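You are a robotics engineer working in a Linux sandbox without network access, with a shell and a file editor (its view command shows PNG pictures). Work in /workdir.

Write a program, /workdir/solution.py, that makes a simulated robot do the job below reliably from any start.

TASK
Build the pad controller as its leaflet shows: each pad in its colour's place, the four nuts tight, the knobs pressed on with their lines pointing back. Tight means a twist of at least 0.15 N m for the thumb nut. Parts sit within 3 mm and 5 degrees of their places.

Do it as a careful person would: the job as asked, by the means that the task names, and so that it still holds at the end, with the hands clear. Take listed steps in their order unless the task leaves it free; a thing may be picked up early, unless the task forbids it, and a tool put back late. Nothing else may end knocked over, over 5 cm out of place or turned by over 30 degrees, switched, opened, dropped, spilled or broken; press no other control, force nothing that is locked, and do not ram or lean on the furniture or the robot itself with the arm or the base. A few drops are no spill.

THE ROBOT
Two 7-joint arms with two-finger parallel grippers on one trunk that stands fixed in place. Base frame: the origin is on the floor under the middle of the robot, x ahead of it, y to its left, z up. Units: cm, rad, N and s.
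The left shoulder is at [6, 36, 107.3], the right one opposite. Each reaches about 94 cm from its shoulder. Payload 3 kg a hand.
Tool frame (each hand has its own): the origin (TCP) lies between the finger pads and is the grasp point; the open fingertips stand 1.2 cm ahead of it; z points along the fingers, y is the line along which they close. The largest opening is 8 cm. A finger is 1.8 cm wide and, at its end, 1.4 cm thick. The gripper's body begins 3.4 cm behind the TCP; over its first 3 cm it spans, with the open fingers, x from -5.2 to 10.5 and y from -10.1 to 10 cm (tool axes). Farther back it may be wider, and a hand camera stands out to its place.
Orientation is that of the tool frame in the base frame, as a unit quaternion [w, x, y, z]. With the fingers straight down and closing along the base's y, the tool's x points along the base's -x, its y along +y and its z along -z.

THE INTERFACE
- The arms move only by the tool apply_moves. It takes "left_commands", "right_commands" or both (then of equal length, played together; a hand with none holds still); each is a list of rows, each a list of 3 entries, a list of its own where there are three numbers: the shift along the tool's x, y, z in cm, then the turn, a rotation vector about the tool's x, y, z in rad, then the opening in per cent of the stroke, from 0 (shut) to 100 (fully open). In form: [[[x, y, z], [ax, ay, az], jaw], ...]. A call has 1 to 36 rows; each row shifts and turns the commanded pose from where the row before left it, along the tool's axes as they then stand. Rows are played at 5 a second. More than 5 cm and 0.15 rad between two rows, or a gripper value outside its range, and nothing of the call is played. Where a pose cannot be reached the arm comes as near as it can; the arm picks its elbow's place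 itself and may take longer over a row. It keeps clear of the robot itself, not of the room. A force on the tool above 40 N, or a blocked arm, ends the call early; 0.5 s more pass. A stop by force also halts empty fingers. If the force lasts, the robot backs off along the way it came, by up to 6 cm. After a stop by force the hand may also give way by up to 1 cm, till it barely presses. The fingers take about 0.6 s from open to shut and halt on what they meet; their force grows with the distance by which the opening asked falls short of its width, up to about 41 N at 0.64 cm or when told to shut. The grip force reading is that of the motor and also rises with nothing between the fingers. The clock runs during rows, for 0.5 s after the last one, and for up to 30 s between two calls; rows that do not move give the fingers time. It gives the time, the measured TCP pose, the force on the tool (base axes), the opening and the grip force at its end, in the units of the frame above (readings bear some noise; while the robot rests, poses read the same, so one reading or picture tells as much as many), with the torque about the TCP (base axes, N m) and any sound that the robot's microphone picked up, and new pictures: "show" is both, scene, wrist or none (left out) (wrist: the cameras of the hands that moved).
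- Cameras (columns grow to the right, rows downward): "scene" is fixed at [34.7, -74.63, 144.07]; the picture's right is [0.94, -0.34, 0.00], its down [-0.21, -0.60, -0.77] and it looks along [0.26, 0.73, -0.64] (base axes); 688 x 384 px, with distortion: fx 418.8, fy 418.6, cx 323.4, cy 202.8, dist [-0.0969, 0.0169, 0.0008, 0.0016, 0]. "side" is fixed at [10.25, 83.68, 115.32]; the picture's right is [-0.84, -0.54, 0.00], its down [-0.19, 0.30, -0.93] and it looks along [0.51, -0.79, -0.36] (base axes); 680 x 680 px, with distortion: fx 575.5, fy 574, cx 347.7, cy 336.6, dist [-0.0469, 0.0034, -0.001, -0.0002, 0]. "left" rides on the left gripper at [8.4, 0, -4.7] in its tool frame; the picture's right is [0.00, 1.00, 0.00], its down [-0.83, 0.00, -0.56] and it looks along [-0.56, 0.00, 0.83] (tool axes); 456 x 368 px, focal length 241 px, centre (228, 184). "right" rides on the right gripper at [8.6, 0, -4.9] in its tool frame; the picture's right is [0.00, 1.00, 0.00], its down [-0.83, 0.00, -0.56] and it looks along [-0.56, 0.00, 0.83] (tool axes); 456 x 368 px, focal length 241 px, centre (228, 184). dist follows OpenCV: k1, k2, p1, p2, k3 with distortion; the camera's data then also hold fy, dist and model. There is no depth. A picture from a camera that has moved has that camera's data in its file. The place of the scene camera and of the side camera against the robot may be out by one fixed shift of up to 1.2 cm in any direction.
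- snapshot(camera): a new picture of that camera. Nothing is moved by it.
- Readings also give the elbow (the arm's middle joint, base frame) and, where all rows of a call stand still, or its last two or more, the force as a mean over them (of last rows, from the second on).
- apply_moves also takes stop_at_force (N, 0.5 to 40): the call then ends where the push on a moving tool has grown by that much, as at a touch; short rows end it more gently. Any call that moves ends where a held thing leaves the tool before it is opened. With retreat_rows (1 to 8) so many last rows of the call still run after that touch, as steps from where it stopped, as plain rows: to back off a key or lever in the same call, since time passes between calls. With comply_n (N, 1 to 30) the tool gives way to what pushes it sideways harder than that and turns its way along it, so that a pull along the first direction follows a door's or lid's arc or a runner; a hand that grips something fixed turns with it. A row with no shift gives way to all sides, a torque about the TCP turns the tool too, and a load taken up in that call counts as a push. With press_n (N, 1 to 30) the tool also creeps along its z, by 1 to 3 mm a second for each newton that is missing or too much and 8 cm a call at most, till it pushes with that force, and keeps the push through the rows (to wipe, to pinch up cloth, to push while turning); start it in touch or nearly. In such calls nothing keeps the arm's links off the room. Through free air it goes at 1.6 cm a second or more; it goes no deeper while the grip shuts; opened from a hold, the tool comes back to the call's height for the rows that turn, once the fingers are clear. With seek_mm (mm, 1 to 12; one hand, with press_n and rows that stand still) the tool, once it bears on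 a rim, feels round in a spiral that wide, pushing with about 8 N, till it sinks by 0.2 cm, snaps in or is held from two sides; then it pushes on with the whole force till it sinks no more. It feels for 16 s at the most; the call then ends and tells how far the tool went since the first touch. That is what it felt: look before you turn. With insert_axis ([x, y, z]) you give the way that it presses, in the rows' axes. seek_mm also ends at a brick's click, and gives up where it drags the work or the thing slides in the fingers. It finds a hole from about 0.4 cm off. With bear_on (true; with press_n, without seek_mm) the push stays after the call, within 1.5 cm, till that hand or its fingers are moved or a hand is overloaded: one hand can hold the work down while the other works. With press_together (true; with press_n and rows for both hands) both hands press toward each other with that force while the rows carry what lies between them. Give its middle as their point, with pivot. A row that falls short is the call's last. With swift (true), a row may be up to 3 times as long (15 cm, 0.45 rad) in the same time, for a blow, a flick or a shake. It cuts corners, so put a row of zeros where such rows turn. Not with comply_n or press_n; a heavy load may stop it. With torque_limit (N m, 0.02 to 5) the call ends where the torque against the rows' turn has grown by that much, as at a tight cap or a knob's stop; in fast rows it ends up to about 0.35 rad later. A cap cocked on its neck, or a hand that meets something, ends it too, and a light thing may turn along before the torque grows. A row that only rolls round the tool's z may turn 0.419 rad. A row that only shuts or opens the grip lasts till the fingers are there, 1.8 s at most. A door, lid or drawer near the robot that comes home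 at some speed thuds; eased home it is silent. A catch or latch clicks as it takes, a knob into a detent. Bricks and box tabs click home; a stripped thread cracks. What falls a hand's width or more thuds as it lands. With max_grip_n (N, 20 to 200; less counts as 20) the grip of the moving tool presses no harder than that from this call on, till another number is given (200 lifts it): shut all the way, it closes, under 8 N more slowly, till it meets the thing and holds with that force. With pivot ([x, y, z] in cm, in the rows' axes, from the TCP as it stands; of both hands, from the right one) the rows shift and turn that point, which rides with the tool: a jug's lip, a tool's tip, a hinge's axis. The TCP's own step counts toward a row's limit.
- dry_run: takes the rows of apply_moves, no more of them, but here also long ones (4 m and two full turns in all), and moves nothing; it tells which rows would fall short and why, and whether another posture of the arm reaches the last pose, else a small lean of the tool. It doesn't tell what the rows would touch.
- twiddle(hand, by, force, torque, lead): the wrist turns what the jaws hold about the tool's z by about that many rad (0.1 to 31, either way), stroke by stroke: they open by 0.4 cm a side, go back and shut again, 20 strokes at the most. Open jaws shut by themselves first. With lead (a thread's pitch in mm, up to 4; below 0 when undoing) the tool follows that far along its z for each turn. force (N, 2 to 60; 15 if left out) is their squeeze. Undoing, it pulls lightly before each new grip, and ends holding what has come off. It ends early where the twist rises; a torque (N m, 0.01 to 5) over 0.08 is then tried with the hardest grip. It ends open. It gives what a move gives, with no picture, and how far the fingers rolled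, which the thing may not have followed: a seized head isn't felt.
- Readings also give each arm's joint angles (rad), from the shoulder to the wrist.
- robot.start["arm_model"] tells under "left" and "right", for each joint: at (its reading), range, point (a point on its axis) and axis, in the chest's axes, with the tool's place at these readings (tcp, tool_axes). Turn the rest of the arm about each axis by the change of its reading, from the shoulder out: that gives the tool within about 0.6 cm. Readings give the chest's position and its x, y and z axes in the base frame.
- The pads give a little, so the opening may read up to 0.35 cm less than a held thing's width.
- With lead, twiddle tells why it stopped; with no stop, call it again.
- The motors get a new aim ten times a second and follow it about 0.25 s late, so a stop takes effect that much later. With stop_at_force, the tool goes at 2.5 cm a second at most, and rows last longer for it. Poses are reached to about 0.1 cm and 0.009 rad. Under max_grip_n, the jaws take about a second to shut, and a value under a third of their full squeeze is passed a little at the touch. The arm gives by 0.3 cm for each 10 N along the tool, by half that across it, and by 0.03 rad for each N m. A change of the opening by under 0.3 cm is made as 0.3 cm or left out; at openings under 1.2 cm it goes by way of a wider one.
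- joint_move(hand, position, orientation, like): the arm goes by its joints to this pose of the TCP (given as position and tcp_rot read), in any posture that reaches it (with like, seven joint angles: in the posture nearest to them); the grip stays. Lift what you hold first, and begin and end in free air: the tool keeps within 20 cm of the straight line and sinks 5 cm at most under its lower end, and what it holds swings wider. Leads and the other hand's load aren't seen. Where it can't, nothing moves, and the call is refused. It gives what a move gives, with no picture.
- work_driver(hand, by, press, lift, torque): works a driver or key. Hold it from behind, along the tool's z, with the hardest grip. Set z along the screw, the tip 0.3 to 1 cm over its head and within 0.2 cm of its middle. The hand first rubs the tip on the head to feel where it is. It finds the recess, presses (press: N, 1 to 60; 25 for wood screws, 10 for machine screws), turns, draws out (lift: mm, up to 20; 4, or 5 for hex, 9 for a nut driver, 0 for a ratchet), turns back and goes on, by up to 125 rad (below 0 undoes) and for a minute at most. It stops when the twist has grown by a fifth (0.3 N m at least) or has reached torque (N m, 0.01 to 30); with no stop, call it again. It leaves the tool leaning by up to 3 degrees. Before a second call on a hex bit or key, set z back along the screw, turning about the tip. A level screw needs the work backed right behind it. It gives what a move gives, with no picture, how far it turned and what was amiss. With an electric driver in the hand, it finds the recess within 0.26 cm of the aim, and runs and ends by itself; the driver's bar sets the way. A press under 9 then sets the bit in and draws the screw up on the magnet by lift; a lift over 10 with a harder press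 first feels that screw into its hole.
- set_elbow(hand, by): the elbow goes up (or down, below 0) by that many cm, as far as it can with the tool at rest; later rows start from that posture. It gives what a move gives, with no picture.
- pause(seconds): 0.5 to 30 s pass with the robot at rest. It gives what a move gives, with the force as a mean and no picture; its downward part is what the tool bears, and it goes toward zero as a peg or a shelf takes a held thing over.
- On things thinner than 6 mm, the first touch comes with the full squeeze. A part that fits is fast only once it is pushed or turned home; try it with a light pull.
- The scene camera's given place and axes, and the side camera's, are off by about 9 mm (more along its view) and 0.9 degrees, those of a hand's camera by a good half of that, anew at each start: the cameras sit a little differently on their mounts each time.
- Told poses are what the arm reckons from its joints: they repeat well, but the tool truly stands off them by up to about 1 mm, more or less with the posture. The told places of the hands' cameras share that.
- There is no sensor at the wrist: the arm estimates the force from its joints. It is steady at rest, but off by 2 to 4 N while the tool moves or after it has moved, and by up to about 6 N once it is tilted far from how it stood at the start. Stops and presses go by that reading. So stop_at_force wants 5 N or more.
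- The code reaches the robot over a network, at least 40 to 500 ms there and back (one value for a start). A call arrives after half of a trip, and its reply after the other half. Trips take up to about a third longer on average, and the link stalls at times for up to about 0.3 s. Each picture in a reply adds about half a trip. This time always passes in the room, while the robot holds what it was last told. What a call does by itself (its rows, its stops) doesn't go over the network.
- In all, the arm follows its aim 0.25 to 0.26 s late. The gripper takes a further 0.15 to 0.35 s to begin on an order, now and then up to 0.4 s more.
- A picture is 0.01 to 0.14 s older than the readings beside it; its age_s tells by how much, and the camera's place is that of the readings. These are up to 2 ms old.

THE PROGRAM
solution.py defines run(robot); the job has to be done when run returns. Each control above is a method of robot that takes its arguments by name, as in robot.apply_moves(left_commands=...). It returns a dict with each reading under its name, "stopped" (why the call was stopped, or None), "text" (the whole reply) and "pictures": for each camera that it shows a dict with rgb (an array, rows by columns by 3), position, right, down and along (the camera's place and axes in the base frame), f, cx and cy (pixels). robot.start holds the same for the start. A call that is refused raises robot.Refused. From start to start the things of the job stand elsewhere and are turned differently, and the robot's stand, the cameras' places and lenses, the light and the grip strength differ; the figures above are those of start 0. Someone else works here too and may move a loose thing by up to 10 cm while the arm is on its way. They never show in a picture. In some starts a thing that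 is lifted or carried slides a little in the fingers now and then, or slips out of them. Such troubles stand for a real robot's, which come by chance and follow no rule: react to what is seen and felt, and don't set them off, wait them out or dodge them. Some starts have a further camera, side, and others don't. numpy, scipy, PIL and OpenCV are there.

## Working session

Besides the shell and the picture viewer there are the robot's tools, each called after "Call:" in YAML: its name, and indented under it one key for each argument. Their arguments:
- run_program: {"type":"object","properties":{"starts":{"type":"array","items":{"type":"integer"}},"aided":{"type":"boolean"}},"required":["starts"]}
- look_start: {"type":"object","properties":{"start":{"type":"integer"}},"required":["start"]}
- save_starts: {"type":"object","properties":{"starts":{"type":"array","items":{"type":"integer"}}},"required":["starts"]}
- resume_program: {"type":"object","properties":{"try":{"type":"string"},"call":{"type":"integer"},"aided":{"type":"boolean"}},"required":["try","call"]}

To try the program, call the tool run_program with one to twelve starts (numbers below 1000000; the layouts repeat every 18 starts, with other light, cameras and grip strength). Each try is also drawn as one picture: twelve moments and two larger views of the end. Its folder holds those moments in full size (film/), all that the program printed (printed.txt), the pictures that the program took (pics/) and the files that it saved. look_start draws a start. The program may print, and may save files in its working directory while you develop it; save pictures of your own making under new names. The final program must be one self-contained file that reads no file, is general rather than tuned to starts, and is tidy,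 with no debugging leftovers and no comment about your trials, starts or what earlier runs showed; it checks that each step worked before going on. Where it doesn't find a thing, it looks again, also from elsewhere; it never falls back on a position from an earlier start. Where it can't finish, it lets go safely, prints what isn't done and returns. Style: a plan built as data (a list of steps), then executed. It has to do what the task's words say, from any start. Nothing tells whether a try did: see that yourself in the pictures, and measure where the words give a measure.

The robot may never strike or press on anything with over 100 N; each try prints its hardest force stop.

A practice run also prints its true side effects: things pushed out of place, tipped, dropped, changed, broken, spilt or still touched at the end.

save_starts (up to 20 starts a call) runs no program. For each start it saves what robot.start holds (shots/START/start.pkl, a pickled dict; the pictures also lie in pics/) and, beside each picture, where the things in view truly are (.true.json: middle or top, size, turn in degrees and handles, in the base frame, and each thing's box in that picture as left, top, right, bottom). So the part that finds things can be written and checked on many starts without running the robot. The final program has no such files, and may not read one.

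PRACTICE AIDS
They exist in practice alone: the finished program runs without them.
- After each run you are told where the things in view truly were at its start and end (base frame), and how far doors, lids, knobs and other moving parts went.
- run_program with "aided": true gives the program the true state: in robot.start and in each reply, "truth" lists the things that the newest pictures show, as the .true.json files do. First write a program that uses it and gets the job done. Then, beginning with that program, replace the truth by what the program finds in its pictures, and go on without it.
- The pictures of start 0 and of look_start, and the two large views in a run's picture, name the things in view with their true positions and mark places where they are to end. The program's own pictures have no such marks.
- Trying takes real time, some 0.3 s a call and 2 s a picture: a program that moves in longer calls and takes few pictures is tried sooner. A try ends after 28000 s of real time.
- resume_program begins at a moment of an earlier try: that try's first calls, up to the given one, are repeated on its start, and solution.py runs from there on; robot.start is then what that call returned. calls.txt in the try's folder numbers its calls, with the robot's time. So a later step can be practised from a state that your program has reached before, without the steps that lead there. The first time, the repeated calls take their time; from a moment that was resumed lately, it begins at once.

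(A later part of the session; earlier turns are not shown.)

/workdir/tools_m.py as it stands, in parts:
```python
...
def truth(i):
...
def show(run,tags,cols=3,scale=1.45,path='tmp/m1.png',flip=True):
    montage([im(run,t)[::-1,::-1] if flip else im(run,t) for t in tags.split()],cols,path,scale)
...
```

```bash
cd /workdir; cat src/b_picture.py; cat dev.py; cat base.py; cat tools_m.py
```

```text
# ---------------------------------------------------------------- pictures and edges

@dataclass
class Lens:
    """What is learnt of a hand's camera: how it sits off its told place, and its white balance."""
    error: np.ndarray
    gains: np.ndarray


class Picture:
    def __init__(self, data, lens, tool, opening):
        self.lens, self.tool, self.opening = lens, tool, opening
        self.focal, self.middle = data["f"], np.array([data["cx"], data["cy"]])
        self.told = pose_of(data["position"], lens_axes(data))
        self.raw = (data["rgb"].astype(np.float32) / 255) ** 2.2
        self.size = np.array(self.raw.shape[1::-1])

    @property
    def light(self):
        return self.raw * self.lens.gains.astype(np.float32)

    @property
    def eye(self):
        return nudged(self.told, self.lens.error)

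    def project(self, points, eye=None):
        seen = carry(inverse(self.eye if eye is None else eye), points)
        return self.middle + self.focal * seen[..., :2] / np.maximum(seen[..., 2:], 0.1)

    def on_level(self, pixels, z):
        rays = np.insert((np.asarray(pixels, float) - self.middle) / self.focal, 2, 1.0, axis=-1) @ self.eye[:3, :3].T
        return self.eye[:3, 3] + rays * (z - self.eye[2, 3]) / np.minimum(rays[..., 2:], -1e-3)

    def free(self, held=None):
        """1 where neither the gripper nor the thing that it holds (given by its corners) hides the view."""
        mask = np.ones(self.raw.shape[:2], np.uint8)
        solids = [] if held is None else [held]
        for side in (-1, 1):
            inner = self.opening / 2 - 0.15
            tip = corners((-1.1, 1.1), (side * inner, side * (inner + 1.75)), (-0.9, TIP + 0.15))
            root = corners((-1.4, 1.4), (side * inner, side * (inner + 3.1)), (-3.6,))
            solids.append(carry(self.tool, np.vstack([tip, root])))
        for solid in solids:
            cv2.fillConvexPoly(mask, cv2.convexHull(self.project(solid).astype(np.int32)), 0)
        return cv2.erode(mask, np.ones((7, 7), np.uint8), borderValue=0)


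def lens_axes(data):
    return Rotation.from_matrix(np.stack([data["right"], data["down"], data["along"]], axis=1)).as_matrix()


def sample(image, pixels):
    """The image at the given pixels (rows x columns x 2); 0 outside it."""
    pixels = np.clip(pixels - 0.5, -9, 9999).astype(np.float32)
    return cv2.remap(image, pixels[..., 0], pixels[..., 1], cv2.INTER_LINEAR)


# An edge sample is a row: its point, its direction, the radius of a rod whose flank it is (else 0), the normal of a
# wall that must face away from the camera (else 0), and the mix of red, green and blue that is higher on its left.
BRIGHT = np.array([1, 1, 1]) / 3
GREEN = np.array([-1.0, 1.0, 0.0])
BLUE = np.array([0.0, 0.0, 1.0])


def samples(points, along, mix, radius=0.0, wall=0.0):
    rows = np.zeros((len(points), 13))
    rows[:, :3], rows[:, 3:6], rows[:, 6], rows[:, 7:10], rows[:, 10:] = points, along, radius, wall, mix
    return rows


def line(start, end, count, mix, wall=0, radius=0.0):
    """A straight edge; wall is 1 where a wall falls away on its right and -1 where one does on its left."""
    start, end = np.array(start, float), np.array(end, float)
    along = unit(end - start)
    points = start + np.linspace(0.1, 0.9, count)[:, None] * (end - start)
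    return samples(points, along, mix, radius, wall * np.cross(along, [0, 0, 1]))


def square(middle, half, z, count, mix, wall=0):
    ends = [(middle[0] + a * half[0], middle[1] + b * half[1], z) for a, b in ((-1, -1), (1, -1), (1, 1), (-1, 1))]
    return np.vstack([line(ends[k], ends[(k + 1) % 4], count, mix, wall) for k in range(4)])


def circle(middle, radius, z, count, mix, wall=0):
    angles = np.linspace(0, 2 * np.pi, count, endpoint=False)
    out = np.stack([np.cos(angles), np.sin(angles), np.zeros(count)], axis=1)
    return samples([*middle, z] + radius * out, np.cross([0, 0, 1], out), mix, 0.0, wall * out)


def rod(middle, radius, low, high, count, mix):
    ends = (*middle, low), (*middle, high)
    return np.vstack([line(*ends, count, mix, radius=radius), line(*ends[::-1], count, mix, radius=radius)])


def edge_pixels(shape, pose, picture, eye):
    points, along = carry(pose, shape[:, :3]), shape[:, 3:6] @ pose[:3, :3].T
    points = points + shape[:, 6:7] * unit(np.cross(along, eye[:3, 3] - points))
    return picture.project(points, eye), points, along


Found = namedtuple("Found", "pixels normals seen good")


def search_edges(shape, pose, picture, light, free, span):
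    """Looks across each edge sample, span pixels either way, for the nearest strong step."""
    eye = picture.eye
    pixels, points, along = edge_pixels(shape, pose, picture, eye)
    tangents = unit(picture.project(points + 0.01 * along) - pixels)
    normals = np.stack([tangents[:, 1], -tangents[:, 0]], axis=1)
    steps = np.arange(-span - 1, span + 1.01, 0.25)
    spots = pixels[:, None] + steps[:, None] * normals[:, None]
    profile = sum(sample(light, spots + side * tangents[:, None]) for side in (-0.8, 0, 0.8))
    level = profile.mean(axis=(1, 2)) + 0.01
    profile = np.einsum("nsc,nc->ns", profile, shape[:, 10:])
    rise, steps = profile[:, 4:] - profile[:, :-4], steps[2:-2]
    rise, steps = (rise[:, :-2] + rise[:, 1:-1] + rise[:, 2:]) / 3, steps[1:-1]
    peaks = (rise[:, 1:-1] >= rise[:, :-2]) & (rise[:, 1:-1] > rise[:, 2:])
    best = 1 + np.argmax(peaks * rise[:, 1:-1] * np.exp(-0.4 * (steps[1:-1] / span) ** 2), axis=1)
    rows = np.arange(len(shape))
    before, top, after = (rise[rows, best + k] for k in (-1, 0, 1))
    offset = steps[best] + 0.125 * (before - after) / np.minimum(before - 2 * top + after, -1e-9)
    facing = np.einsum("nc,nc->n", shape[:, 7:10] @ pose[:3, :3].T, eye[:3, 3] - points)
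    seen = (sample(free, pixels[:, None])[:, 0] > 0) & (facing <= 0)
    good = seen & peaks[rows, best - 1] & (top > 0.06 * level)
    return Found(pixels + np.clip(offset, -span, span)[:, None] * normals, normals, seen, good)


Fit = namedtuple("Fit", "pose share count")  # share: of the edge samples in view, those that lie on an edge
LEVEL, UPRIGHT, ANY = (0, 1, 5), (0, 1, 2, 5), (0, 1, 2, 3, 4, 5)


def fit(shape, pose, pictures, freedoms=LEVEL, spans=(6, 3, 2, 1.5), held=None, calibrate=False):
    """Moves the pose till the shape lies on the pictures' edges; with calibrate, the camera on its mount too."""
    lens, count = pictures[0].lens, len(freedoms)
    images = [(cv2.GaussianBlur(picture.light, (0, 0), 0.5), picture.free(held)) for picture in pictures]
    stiffness = np.array([0.2, 0.2, 0.2, 1, 1, 1])[list(freedoms)]
    if calibrate:
        stiffness = np.r_[stiffness, 1, 1, 1, 30, 30, 30]

    def state(values):
        change = np.zeros(6)
        change[list(freedoms)] = values[:count]
        return nudged(pose, change), lens.error + (values[count:] if calibrate else 0)

    def misses(values):
        place, error = state(values)
        return np.concatenate([
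            ((edge_pixels(shape, place, picture, nudged(picture.told, error))[0] - found.pixels)
             * found.normals).sum(axis=1)[found.good] for picture, found in zip(pictures, finds)])

    for span in spans:
        finds = [search_edges(shape, pose, picture, *image, span) for picture, image in zip(pictures, images)]
        values = np.zeros(len(stiffness))
        miss = misses(values)
        if len(miss) < 8:
            return Fit(pose, 0.0, 0)
        slopes = np.stack([(misses(1e-4 * row) - miss) / 1e-4 for row in np.eye(len(values))], axis=1)
        for scale in np.geomspace(span, max(0.3, span / 6), 8):
            weighed = slopes / (1 + ((miss + slopes @ values) / scale) ** 2)[:, None]
            values = -np.linalg.solve(weighed.T @ slopes + np.diag(stiffness ** 2), weighed.T @ miss)
        hits = int((abs(misses(values)) < 0.9).sum())
        pose, lens.error = state(values)
    return Fit(pose, hits / sum(found.seen.sum() for found in finds), hits)


def board_shape():
    edges = [square((0, 0), SHEET, 0, 16, GREEN, 1), square((0, -2.2), (9.22, 4.82), GRID_HEIGHT, 12, BRIGHT, 1)]
    edges += [square(pocket, (1.78, 1.78), GRID_HEIGHT, 6, -BRIGHT, -1) for pocket in POCKETS]
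    return np.vstack(edges + [circle(stud, 0.4, 0, 12, -GREEN, -1) for stud in STUDS])


def plate_shape():
    edges = [square((0, 0), SHEET, 0, 16, BRIGHT, 1)]
    edges += [square(pocket, (1.575, 1.575), 0, 6, -BLUE, -1) for pocket in POCKETS]
    edges += [circle(shaft, 0.4, 0, 12, -BRIGHT, -1) for shaft in SHAFTS]
    return np.vstack(edges + [circle(stud, 0.275, 0, 8, -BRIGHT, -1) for stud in STUDS])


import glob,pickle,json,sys,os
for _f in sorted(glob.glob('/workdir/src/[a-y]_*.py')): exec(compile(open(_f).read(),_f,'exec'))
from tools_m import montage,pk
np.set_printoptions(suppress=True,precision=3,linewidth=200)
def mkpic(d,lens,opening=8,mount=(8.55,0,-4.8)):
    C=lens_axes(d);R=C@LENS_AXES.T
    return Picture(d,lens,pose_of(d['position']-R@np.array(mount),R),opening)
def srgb(p,g=1): return (np.clip(p.light*g,0,1)**(1/2.2)*255).astype(np.uint8)
def overlay(p,items,k=2,g=1,held=None,gamma=1):
    I=cv2.resize(srgb(p,g),None,fx=k,fy=k,interpolation=cv2.INTER_CUBIC)
    fr=p.free(held)
    cs,_=cv2.findContours(cv2.resize(fr,None,fx=k,fy=k,interpolation=cv2.INTER_NEAREST),cv2.RETR_LIST,cv2.CHAIN_APPROX_NONE);cv2.drawContours(I,cs,-1,(0,255,0),1)
    for shape,pose in items:
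        f=search_edges(shape,pose,p,cv2.GaussianBlur(p.light,(0,0),.5)**gamma,fr,1.5);uv=edge_pixels(shape,pose,p,p.eye)[0]
        for u,q,s,gd in zip(uv,f.pixels,f.seen,f.good):
            if s: cv2.circle(I,tuple((u*k-.5).round().astype(int).tolist()),1,(255,0,255) if gd and np.linalg.norm(u-q)<.9 else (0,255,255),-1)
    return I
def crop(p,items,P,r=40,k=5,g=1,gamma=1,held=None):
    I=overlay(p,items,k,g,held,gamma);u=(p.project(np.array(P))*k).astype(int);I=cv2.copyMakeBorder(I,r*k,r*k,r*k,r*k,0)
    u=np.clip(u,0,p.size*k)
    return I[u[1]:u[1]+2*r*k,u[0]:u[0]+2*r*k]
def ps(T): return f'[{T[0,3]:.3f} {T[1,3]:.3f} {T[2,3]:.3f} yaw {yaw_of(T):.4f} tilt {T[0,2]:.4f} {T[1,2]:.4f}]'
def dims(make,x0,pose,pics,freedoms=LEVEL,spans=(3,2,2,1.5,1.5),gamma=1):
    from scipy.optimize import least_squares
    names=list(x0);x=np.array([x0[n] for n in names],float);n=len(names)
    poses=pose if isinstance(pose,list) else [pose]
    for span in spans:
        sh=make(**dict(zip(names,x)))
        F=[[search_edges(sh,T,p,cv2.GaussianBlur(p.light,(0,0),.5)**gamma,p.free(),span) for p in pics] for T in poses]
        def st(v):
            out=[]
            for i,T in enumerate(poses):
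                c=np.zeros(6);c[list(freedoms)]=v[n+i*len(freedoms):n+(i+1)*len(freedoms)];out.append(nudged(T,c))
            return out
        def res(v):
            s=make(**dict(zip(names,v[:n])))
            return np.concatenate([((edge_pixels(s,T,p,p.eye)[0]-f.pixels)*f.normals).sum(1)[f.good] for T,ff in zip(st(v),F) for p,f in zip(pics,ff)]+[(v[:n]-x)*.3,v[n:]*.3])
        s=least_squares(res,np.r_[x,np.zeros(len(freedoms)*len(poses))],loss='cauchy',f_scale=.3,max_nfev=20)
        x=s.x[:n];poses=st(s.x)
    print(len(s.fun),np.median(abs(s.fun)).round(3),{a:round(float(b),3) for a,b in zip(names,x)})
    for T in poses[:4]: print('   ',ps(T))
    return make(**dict(zip(names,x))),poses
import numpy as np, cv2, pickle
from scipy.spatial.transform import Rotation as Rot
def quat_R(q): return Rot.from_quat([q[1],q[2],q[3],q[0]]).as_matrix()
def R_quat(R):
    q=Rot.from_matrix(R).as_quat(); return [q[3],q[0],q[1],q[2]]
def Rz(a): return Rot.from_rotvec([0,0,a]).as_matrix()
def Ry(a): return Rot.from_rotvec([0,a,0]).as_matrix()
def Rx(a): return Rot.from_rotvec([a,0,0]).as_matrix()
DOWN=np.diag([-1.,1,-1])
def down(yaw=0,pitch=0): return Rz(yaw)@Ry(-pitch)@DOWN   # pitch>0: fingers lean forward
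class Arm:
    def __init__(s,robot,name):
        s.robot=robot; s.name=name; s.r=robot.start
        s.p=np.array(s.r[name+'_position'],float); s.R=quat_R(s.r[name+'_tcp_rot']); s.jaw=s.r[name+'_width']/8*100
        s.jaw=min(100,s.jaw)
    def rows(s,p,R,jaw=None,v=4.5,w=0.14):
        p=np.array(p,float)
        rv=Rot.from_matrix(s.R.T@R).as_rotvec()
        n=max(1,int(np.ceil(max(np.linalg.norm(p-s.p)/v,np.linalg.norm(rv)/w))))
        out=[];Rc=s.R.copy()
        if jaw is not None: s.jaw=jaw
        for k in range(n):
            out.append([list(map(float,Rc.T@(p-s.p)/n)),list(map(float,rv/n)),float(s.jaw)])
            Rc=Rc@Rot.from_rotvec(rv/n).as_matrix()
        s.p=p;s.R=R
        return out
    def play(s,rows,**k):
        for i in range(0,len(rows),36):
            s.r=s.robot.apply_moves(**{s.name+'_commands':rows[i:i+36]},**k)
            if s.r['stopped']:
                print('STOP',s.r['stopped']); break
        return s.r
    def go(s,p,R=None,jaw=None,v=4.5,**k):
        r=s.play(s.rows(p,s.R if R is None else R,jaw,v),**k)
        e=np.array(r[s.name+'_position'])-s.p
        if np.linalg.norm(e)>0.15: print('off',s.name,e.round(2))
        return r
    def look_at(s,target,dist,yaw=0,pitch=0):
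        R=down(yaw,pitch); cam=np.array(target)-dist*(R@np.array([-.562,0,.827]))
        s.go(cam-R@np.array([8.5,0,-4.8]),R)
    def snap(s,tag):
        r=s.robot.snapshot(camera=s.name)
        pickle.dump(r,open(tag+'.pkl','wb'))
        cv2.imwrite('z_'+tag+'.png',r['pictures'][s.name]['rgb'][:,:,::-1])
        return r
import pickle, json, numpy as np, cv2
def load(i): return pickle.load(open(f'shots/{i}/start.pkl','rb'))
def truth(i):
    T={}
    import glob
    out=[]
    for f in glob.glob(f'shots/{i}/pics/*.true.json'):
        for t in json.load(open(f))['things']:
            k=(t['name'],tuple(t.get('centre',t.get('top',[]))))
            if k not in T: T[k]=t
    return list(T.values())
def montage(ims,cols,path,scale=1):
    h=max(i.shape[0] for i in ims); w=max(i.shape[1] for i in ims)
    rows=(len(ims)+cols-1)//cols
    M=np.zeros((rows*h,cols*w,3),np.uint8)
    for k,i in enumerate(ims):
        r,c=divmod(k,cols); M[r*h:r*h+i.shape[0],c*w:c*w+i.shape[1]]=i
    if scale!=1: M=cv2.resize(M,None,fx=scale,fy=scale,interpolation=cv2.INTER_CUBIC if scale>1 else cv2.INTER_AREA)
    cv2.imwrite(path,M[:,:,::-1])
import glob
def pk(run,t):
    return pickle.load(open(glob.glob(f'runs/{run:03d}_*/{t}.pkl')[0],'rb'))
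def im(run,t): return list(pk(run,t)['pictures'].values())[0]['rgb']
def show(run,tags,cols=3,scale=1.45,path='tmp/m1.png',flip=True):
    montage([im(run,t)[::-1,::-1] if flip else im(run,t) for t in tags.split()],cols,path,scale)
from base import Rz,Rx,Ry,quat_R,Rot
def cam(run,t): return list(pk(run,t)['pictures'].values())[0]
def proj(c,P):
    d=np.asarray(P,float)-c['position']; z=d@c['along']
    return np.stack([c['cx']+c['f']*(d@c['right'])/z,c['cy']+c['f']*(d@c['down'])/z],-1)
def rect(c,o,yaw,hx,hy,s=50,grid=True):
    xs=np.arange(-hx*s,hx*s+1)/s; ys=-np.arange(-hy*s,hy*s+1)/s
    X,Y=np.meshgrid(xs,ys); P=np.stack([X,Y,0*X],-1)@Rz(yaw).T+o
    uv=(proj(c,P)-0.5).astype(np.float32)
    I=cv2.remap(c['rgb'],uv[...,0],uv[...,1],cv2.INTER_CUBIC)
    if grid:
        J=I.copy()
        for x in range(-int(hx),int(hx)+1):
            u=int((x+hx)*s); cv2.line(J,(u,0),(u,I.shape[0]),(255,0,255),1); cv2.putText(I,str(x),(u+2,12),0,0.45,(255,255,0))
        for y in range(-int(hy),int(hy)+1):
            u=int((hy-y)*s); cv2.line(J,(0,u),(I.shape[1],u),(255,0,255),1); cv2.putText(I,str(y),(2,u-2),0,0.45,(255,255,0))
        I=cv2.addWeighted(I,.7,J,.3,0)
    return I
```

Call:
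look_start:
  start: 0

```text
time_s: 0.0
left_position: [48.58, 35.79, 104.76]
left_tcp_rot: [0.0, 0.0, 1.0, 0.0]
left_wrist_force: [0.0, 0.0, 0.0]
left_torque: [0.0, 0.0, 0.0]
left_width: 7.99
left_gripper_force: 0.1
left_joint angles: [0.019, -0.339, -0.014, 2.496, -0.005, 0.984, 0.009]
left_elbow: [3.2, 36.2, 139.8]
right_position: [40.69, -5.31, 105.36]
right_tcp_rot: [0.0, -0.001, 1.0, 0.0]
right_wrist_force: [0.0, 0.0, 0.0]
right_torque: [0.0, 0.0, 0.0]
right_width: 7.99
right_gripper_force: 0.0
right_joint angles: [0.618, -0.234, 0.101, 2.375, 0.028, 0.998, 0.702]
right_elbow: [6.09, -34.88, 139.89]
chest position: [-0.01, -0.01, 107.29]
chest axes: [[1.0, 0.0004, 0.0], [-0.0004, 1.0, 0.0], [0.0, 0.0, 1.0]]
pictures: runs/006_start0/pics/000_scene.png, runs/006_start0/pics/000_right.png, runs/006_start0/pics/000_left.png, runs/006_start0/pics/000_side.png
```

```bash
cd /workdir; ls runs/004_start0 runs/003_start0 runs/005_start0; cat runs/005_start0/printed.txt | head -60; python -c "
from tools_m import *
for t in truth(0): print(t)
show(4,'b0 b1 c0 c1 f0 p0 k0 n0 c3',3,1.3)"
```

```text
runs/003_start0:
board1.pkl
board2.pkl
board3.pkl
calls.txt
case1.pkl
case2.pkl
film
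film.png
knob1.pkl
knob2.pkl
leaf1.pkl
leaf2.pkl
nut1.pkl
pad1.pkl
pics
plate1.pkl
plate2.pkl
printed.txt
solution.py
z_board1.png
z_board2.png
z_board3.png
z_case1.png
z_case2.png
z_knob1.png
z_knob2.png
z_leaf1.png
z_leaf2.png
z_nut1.png
z_pad1.png
z_plate1.png
z_plate2.png

runs/004_start0:
b0.pkl
b1.pkl
b2.pkl
b3.pkl
b4.pkl
b5.pkl
b6.pkl
b7.pkl
b8.pkl
c0.pkl
c1.pkl
c2.pkl
c3.pkl
c4.pkl
c5.pkl
calls.txt
f0.pkl
f1.pkl
f2.pkl
f3.pkl
f4.pkl
film
film.png
k0.pkl
n0.pkl
p0.pkl
pics
printed.txt
solution.py
z_b0.png
z_b1.png
z_b2.png
z_b3.png
z_b4.png
z_b5.png
z_b6.png
z_b7.png
z_b8.png
z_c0.png
z_c1.png
z_c2.png
z_c3.png
z_c4.png
z_c5.png
z_f0.png
z_f1.png
z_f2.png
z_f3.png
z_f4.png
z_k0.png
z_n0.png
z_p0.png

runs/005_start0:
calls.txt
ff.pkl
ff2.pkl
film
film.png
pics
printed.txt
solution.py
z_ff.png
z_ff2.png
    cam in cmd [ 8.44  0.02 -4.7 ] [ 0.     -0.8271 -0.5621  1.     -0.0002  0.0002 -0.0003 -0.5621  0.8271]
go t 5.1 e [-0.01 -0.04  0.01] rot [ 0.002  0.004 -0.002] F [-0.7, 0.6, 0.1] [-0.26, 0.01, -0.13] w 7.99 0.1 None
    cam in cmd [ 8.43  0.   -4.66] [-0.0006 -0.8272 -0.562   1.     -0.0008  0.     -0.0005 -0.562   0.8272]
pause t 7.0 e [-0.01 -0.04 -0.03] rot [0.    0.002 0.   ] F [-0.1, 1.2, 0.0] [-0.36, 0.03, -0.15] w 7.99 0.1 None
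pause t 8.3 e [-0.01 -0.04 -0.03] rot [0. 0. 0.] F [-0.1, 1.2, -0.1] [-0.36, 0.03, -0.14] w 7.99 0.0 None
    cam in cmd [ 8.45  0.01 -4.67] [-0.0001 -0.8269 -0.5624  1.     -0.0003  0.0002 -0.0004 -0.5624  0.8269]
zero t 9.8 e [-0.01 -0.04 -0.03] rot [0. 0. 0.] F [-0.1, 1.2, -0.1] [-0.36, 0.03, -0.13] w 7.99 0.0 None
zero t 10.9 e [-0.01 -0.04 -0.03] rot [0. 0. 0.] F [-0.2, 1.2, 0.0] [-0.36, 0.02, -0.14] w 7.99 0.1 None
x+.03 t 12.0 e [-0.04 -0.04 -0.03] rot [0. 0. 0.] F [0.0, 1.2, -0.1] [-0.36, 0.04, -0.13] w 7.99 0.0 None
x+.03 t 13.1 e [ 0.   -0.07 -0.01] rot [0.    0.002 0.   ] F [-0.4, 1.2, 0.4] [-0.3, -0.01, -0.14] w 7.99 0.0 None
x+.03 t 14.1 e [-0.03 -0.06  0.01] rot [0. 0. 0.] F [-0.3, 1.1, 0.4] [-0.29, 0.0, -0.15] w 7.99 0.0 None
x+.03 t 15.2 e [-0.06 -0.06  0.  ] rot [0.    0.002 0.   ] F [-0.2, 1.1, 0.4] [-0.29, 0.0, -0.15] w 7.99 0.0 None
x+.03 t 16.2 e [-0.   -0.1  -0.01] rot [0.    0.002 0.   ] F [-1.2, 0.8, 0.5] [-0.25, -0.1, -0.15] w 7.99 0.1 None
x+.03 t 17.4 e [-0.  0.  0.] rot [0.    0.002 0.   ] F [-1.4, 0.8, 0.1] [-0.29, -0.11, -0.1] w 7.99 0.0 None
x-.03 y+.03 t 18.4 e [ 0.03 -0.03  0.  ] rot [0.    0.002 0.   ] F [-1.4, 0.8, 0.0] [-0.28, -0.11, -0.1] w 7.99 0.1 None
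x-.03 y+.03 t 19.4 e [ 0.06 -0.06  0.  ] rot [0.    0.002 0.   ] F [-1.4, 0.8, 0.1] [-0.3, -0.12, -0.1] w 7.99 0.1 None
x-.03 y+.03 t 20.5 e [-0.01 -0.05  0.  ] rot [0. 0. 0.] F [-1.0, 0.7, 0.1] [-0.26, -0.06, -0.07] w 7.99 0.0 None
x-.03 y+.03 t 21.6 e [ 0.02 -0.09 -0.01] rot [0.    0.002 0.   ] F [-1.0, 0.7, 0.2] [-0.27, -0.06, -0.07] w 7.99 0.1 None
x-.03 y+.03 t 22.6 e [ 0.03 -0.02  0.  ] rot [0. 0. 0.] F [0.0, -0.1, 0.5] [-0.16, 0.03, -0.16] w 7.99 0.1 None
x-.03 y+.03 t 23.6 e [ 0.05 -0.07 -0.02] rot [0.    0.002 0.   ] F [-0.1, 0.3, 0.5] [-0.19, 0.01, -0.18] w 7.99 0.1 None
    cam in cmd [ 8.39 -0.03 -4.7 ] [-0.0002 -0.8269 -0.5623  1.     -0.0006  0.0004 -0.0007 -0.5623  0.8269]
yaw+.002 t 25.2 e [ 0.05 -0.07 -0.01] rot [ 0.     0.    -0.002] F [0.1, 0.3, 0.5] [-0.21, 0.02, -0.17] w 7.99 0.0 None
    cam in cmd [ 8.39 -0.01 -4.7 ] [-0.0022 -0.8269 -0.5623  1.     -0.0023 -0.0007 -0.0007 -0.5623  0.8269]
yaw+.002 t 26.8 e [ 0.06 -0.07 -0.01] rot [ 0.     0.    -0.004] F [0.0, 0.2, 0.6] [-0.19, 0.01, -0.16] w 7.99 0.1 None
    cam in cmd [ 8.39  0.   -4.7 ] [-0.0042 -0.8269 -0.5623  1.     -0.0039 -0.0018 -0.0007 -0.5623  0.8269]
yaw+.002 t 28.4 e [ 0.06 -0.06 -0.01] rot [0.    0.    0.002] F [-0.2, -0.2, 0.2] [-0.14, -0.04, -0.14] w 7.99 0.1 None
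    cam in cmd [ 8.41 -0.06 -4.68] [ 0.0025 -0.8269 -0.5624  1.      0.0018  0.0018 -0.0005 -0.5624  0.8269]
yaw-.002 t 29.9 e [ 0.06 -0.07 -0.01] rot [0.    0.    0.004] F [-0.2, -0.3, 0.2] [-0.12, -0.04, -0.14] w 7.99 0.1 None
    cam in cmd [ 8.41 -0.08 -4.68] [ 0.0044 -0.8269 -0.5624  1.      0.0034  0.0029 -0.0005 -0.5624  0.8269]
yaw-.002 t 31.4 e [ 0.05 -0.07 -0.01] rot [-0.     0.002 -0.002] F [0.1, -0.1, 0.3] [-0.09, -0.06, -0.13] w 7.99 0.1 None
    cam in cmd [ 8.4  -0.   -4.68] [-0.0023 -0.8268 -0.5624  1.     -0.0023 -0.0008 -0.0006 -0.5624  0.8268]
yaw-.002 t 33.0 e [ 0.05 -0.07 -0.01] rot [-0.     0.002 -0.   ] F [0.0, -0.1, 0.2] [-0.1, -0.07, -0.13] w 7.99 0.0 None
    cam in cmd [ 8.4  -0.02 -4.68] [-0.0004 -0.8268 -0.5624  1.     -0.0007  0.0003 -0.0006 -0.5624  0.8268]
down5 t 34.7 e [ 0.03 -0.04  0.03] rot [ 0.  0. -0.] F [-2.2, 0.5, 2.0] [-0.18, -0.25, -0.09] w 7.99 0.1 None
up5 t 35.9 e [-0.03 -0.05  0.03] rot [ 0.  0. -0.] F [0.7, -0.1, -1.8] [0.02, 0.21, -0.1] w 7.99 0.0 None
down5 t 37.1 e [ 0.01 -0.04 -0.04] rot [-0.     0.002 -0.   ] F [-1.0, -0.3, 1.4] [-0.04, 0.02, -0.02] w 7.99 0.0 None
up5 t 38.4 e [ 0.   -0.06 -0.06] rot [-0.     0.002 -0.   ] F [-0.8, 0.4, -0.8] [0.06, -0.06, -0.23] w 7.99 0.1 None
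down5 t 39.6 e [-0.05 -0.04 -0.04] rot [-0.     0.002 -0.   ] F [-1.2, 0.4, 0.7] [-0.19, -0.13, -0.06] w 7.99 0.0 None
up5 t 40.8 e [-0.02 -0.1  -0.02] rot [ 0.  0. -0.] F [0.0, 1.4, -1.3] [-0.27, 0.04, -0.07] w 7.99 0.0 None
far t 43.0 e [-0.06 -0.05  0.  ] rot [ 0.0049  0.0029 -0.0055] F [-1.2, 1.4, -0.3] [-0.24, -0.1, -0.19] w 7.99 0.1 None
    cam in cmd [ 8.47  0.   -4.7 ] [-0.0011 -0.8285 -0.56    1.     -0.002   0.001  -0.0019 -0.56    0.8285]
back t 45.9 e [-0.01 -0.    0.03] rot [-0.    -0.002 -0.002] F [0.3, 0.0, -0.7] [-0.15, 0.11, -0.12] w 7.99 0.1 None
    cam in cmd [ 8.46  0.03 -4.61] [-0.002  -0.8262 -0.5634  1.     -0.0021 -0.0005 -0.0008 -0.5634  0.8262]
far t 48.7 e [ 0.04 -0.08 -0.01] rot [0.0073 0.0043 0.0028] F [-2.2, 0.8, -0.1] [-0.18, -0.18, -0.07] w 7.99 0.1 None
    cam in cmd [ 8.4  -0.11 -4.71] [ 0.0039 -0.8291 -0.5591  1.      0.0017  0.0043 -0.0026 -0.5591  0.8291]
back t 51.5 e [ 0.01 -0.01  0.03] rot [-0.004 -0.006  0.002] F [0.6, 0.1, -0.2] [-0.03, 0.08, -0.1] w 7.99 0.0 None
    cam in cmd [ 8.44  0.03 -4.68] [ 0.0017 -0.8247 -0.5655  1.      0.0022 -0.0002  0.0014 -0.5655  0.8247]
low t 53.5 e [-0.01 -0.06  0.05] rot [ 0.  0. -0.] F [-0.7, -0.3, 0.4] [-0.11, -0.06, -0.09] w 0.0 31.6 None
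low t 54.6 e [ 0.03 -0.07 -0.03] rot [ 0.     0.004 -0.   ] F [0.5, 1.3, 0.4] [-0.24, 0.14, 0.18] w 0.0 32.2 None
z 75.50 t 55.6 e [ 0.01 -0.04 -0.02] rot [ 0.     0.004 -0.   ] F [1.4, 0.9, 1.0] [-0.15, 0.15, 0.12] w 0.0 32.0 None
z 75.40 t 56.7 e [ 0.01 -0.03 -0.02] rot [ 0.     0.004 -0.   ] F [0.9, 1.4, 0.8] [-0.2, 0.12, 0.11] w 0.0 31.6 None
z 75.30 t 57.7 e [-0.02 -0.03 -0.03] rot [ 0.     0.004 -0.   ] F [0.8, 2.0, 0.1] [-0.24, 0.15, 0.08] w 0.0 31.5 None
z 75.20 t 58.8 e [-0.02 -0.03  0.03] rot [ 0.     0.002 -0.   ] F [0.2, 2.0, 2.3] [-0.23, 0.11, 0.07] w 0.0 31.9 None
z 75.10 t 59.8 e [-0.02 -0.03  0.13] rot [ 0.     0.002 -0.   ] F [0.1, 2.0, 3.0] [-0.23, 0.11, 0.07] w 0.0 31.4 None
off left [-0.02 -0.03  0.23]
z 75.00 t 60.8 e [-0.02 -0.03  0.23] rot [ 0.     0.002 -0.   ] F [-0.7, 2.2, 5.7] [-0.23, 0.09, 0.06] w 0.0 31.9 None
off left [-0.02 -0.03  0.33]
z 74.90 t 61.9 e [-0.02 -0.03  0.33] rot [ 0.     0.002 -0.   ] F [-1.7, 2.2, 8.5] [-0.24, 0.09, 0.08] w 0.0 31.2 None
off left [-0.02 -0.03  0.43]
z 74.80 t 62.9 e [-0.02 -0.03  0.43] rot [ 0.     0.002 -0.   ] F [-2.5, 2.3, 11.0] [-0.23, 0.12, 0.06] w 0.0 31.5 None
{'name': 'pad circuit board', 'centre': [68.9, 32.8, 77.3], 'size': [24.8, 14.6, 2.5], 'yaw': 7.0, 'tilt': 0, 'foot_top_z': [76.0, 78.5], 'box': [103, 376, 303, 454]}
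{'name': 'face plate', 'centre': [67.0, -17.6, 76.1], 'size': [24.8, 14.6, 0.2], 'yaw': 176.0, 'tilt': 0, 'foot_top_z': [76.0, 76.2], 'box': [319, 298, 454, 340]}
{'name': 'yellow drum pad', 'centre': [61.4, 3.8, 74.7], 'size': [3.3, 3.3, 1.5], 'yaw': -79.0, 'tilt': 0, 'foot_top_z': [74.0, 75.5], 'box': [342, 354, 366, 371]}
{'name': 'purple drum pad', 'centre': [57.6, 12.1, 74.7], 'size': [3.3, 3.3, 1.5], 'yaw': 33.0, 'tilt': 0, 'foot_top_z': [74.0, 75.5], 'box': [337, 377, 357, 393]}
{'name': 'purple drum pad', 'centre': [48.4, -8.2, 74.7], 'size': [3.3, 3.3, 1.5], 'yaw': -61.0, 'tilt': 0, 'foot_top_z': [74.0, 75.5], 'box': [439, 348, 459, 362]}
{'name': 'blue drum pad', 'centre': [50.4, 7.8, 74.7], 'size': [3.3, 3.3, 1.5], 'yaw': 64.0, 'tilt': 0, 'foot_top_z': [74.0, 75.5], 'box': [383, 376, 412, 394]}
{'name': 'red drum pad', 'centre': [51.0, 20.0, 74.7], 'size': [3.3, 3.3, 1.5], 'yaw': -24.0, 'tilt': 0, 'foot_top_z': [74.0, 75.5], 'box': [340, 404, 371, 426]}
{'name': 'yellow drum pad', 'centre': [55.3, 1.3, 74.7], 'size': [3.3, 3.3, 1.5], 'yaw': 98.0, 'tilt': 0, 'foot_top_z': [74.0, 75.5], 'box': [378, 357, 403, 373]}
{'name': 'red drum pad', 'centre': [58.7, -4.8, 74.7], 'size': [3.3, 3.3, 1.5], 'yaw': -67.0, 'tilt': 0, 'foot_top_z': [74.0, 75.5], 'box': [381, 343, 401, 357]}
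{'name': 'blue drum pad', 'centre': [57.4, 19.2, 74.7], 'size': [3.3, 3.3, 1.5], 'yaw': 117.0, 'tilt': 0, 'foot_top_z': [74.0, 75.5], 'box': [310, 393, 335, 410]}
{'name': 'thumb nut', 'centre': [59.3, -33.3, 74.7], 'size': [1.9, 1.9, 1.5], 'yaw': -135.0, 'tilt': 0, 'foot_top_z': [74.0, 75.5], 'box': [445, 305, 454, 314]}
{'name': 'thumb nut', 'centre': [65.3, -38.4, 74.7], 'size': [1.9, 1.9, 1.5], 'yaw': 54.0, 'tilt': 0, 'foot_top_z': [74.0, 75.5], 'box': [430, 296, 439, 303]}
{'name': 'thumb nut', 'centre': [53.2, -37.6, 74.7], 'size': [1.9, 1.9, 1.5], 'yaw': 56.0, 'tilt': 0, 'foot_top_z': [74.0, 75.5], 'box': [477, 304, 486, 313]}
{'name': 'thumb nut', 'centre': [71.3, -30.8, 74.7], 'size': [1.9, 1.9, 1.5], 'yaw': 43.0, 'tilt': 0, 'foot_top_z': [74.0, 75.5], 'box': [393, 300, 401, 307]}
{'name': 'black knob', 'centre': [55.3, 44.5, 74.9], 'size': [2.0, 2.0, 1.8], 'yaw': -83.0, 'tilt': 0, 'foot_top_z': [74.0, 75.8], 'box': [204, 476, 224, 499]}
{'name': 'black knob', 'centre': [68.8, 46.0, 74.9], 'size': [2.0, 2.0, 1.8], 'yaw': -67.0, 'tilt': 0, 'foot_top_z': [74.0, 75.8], 'box': [121, 449, 140, 470]}
```

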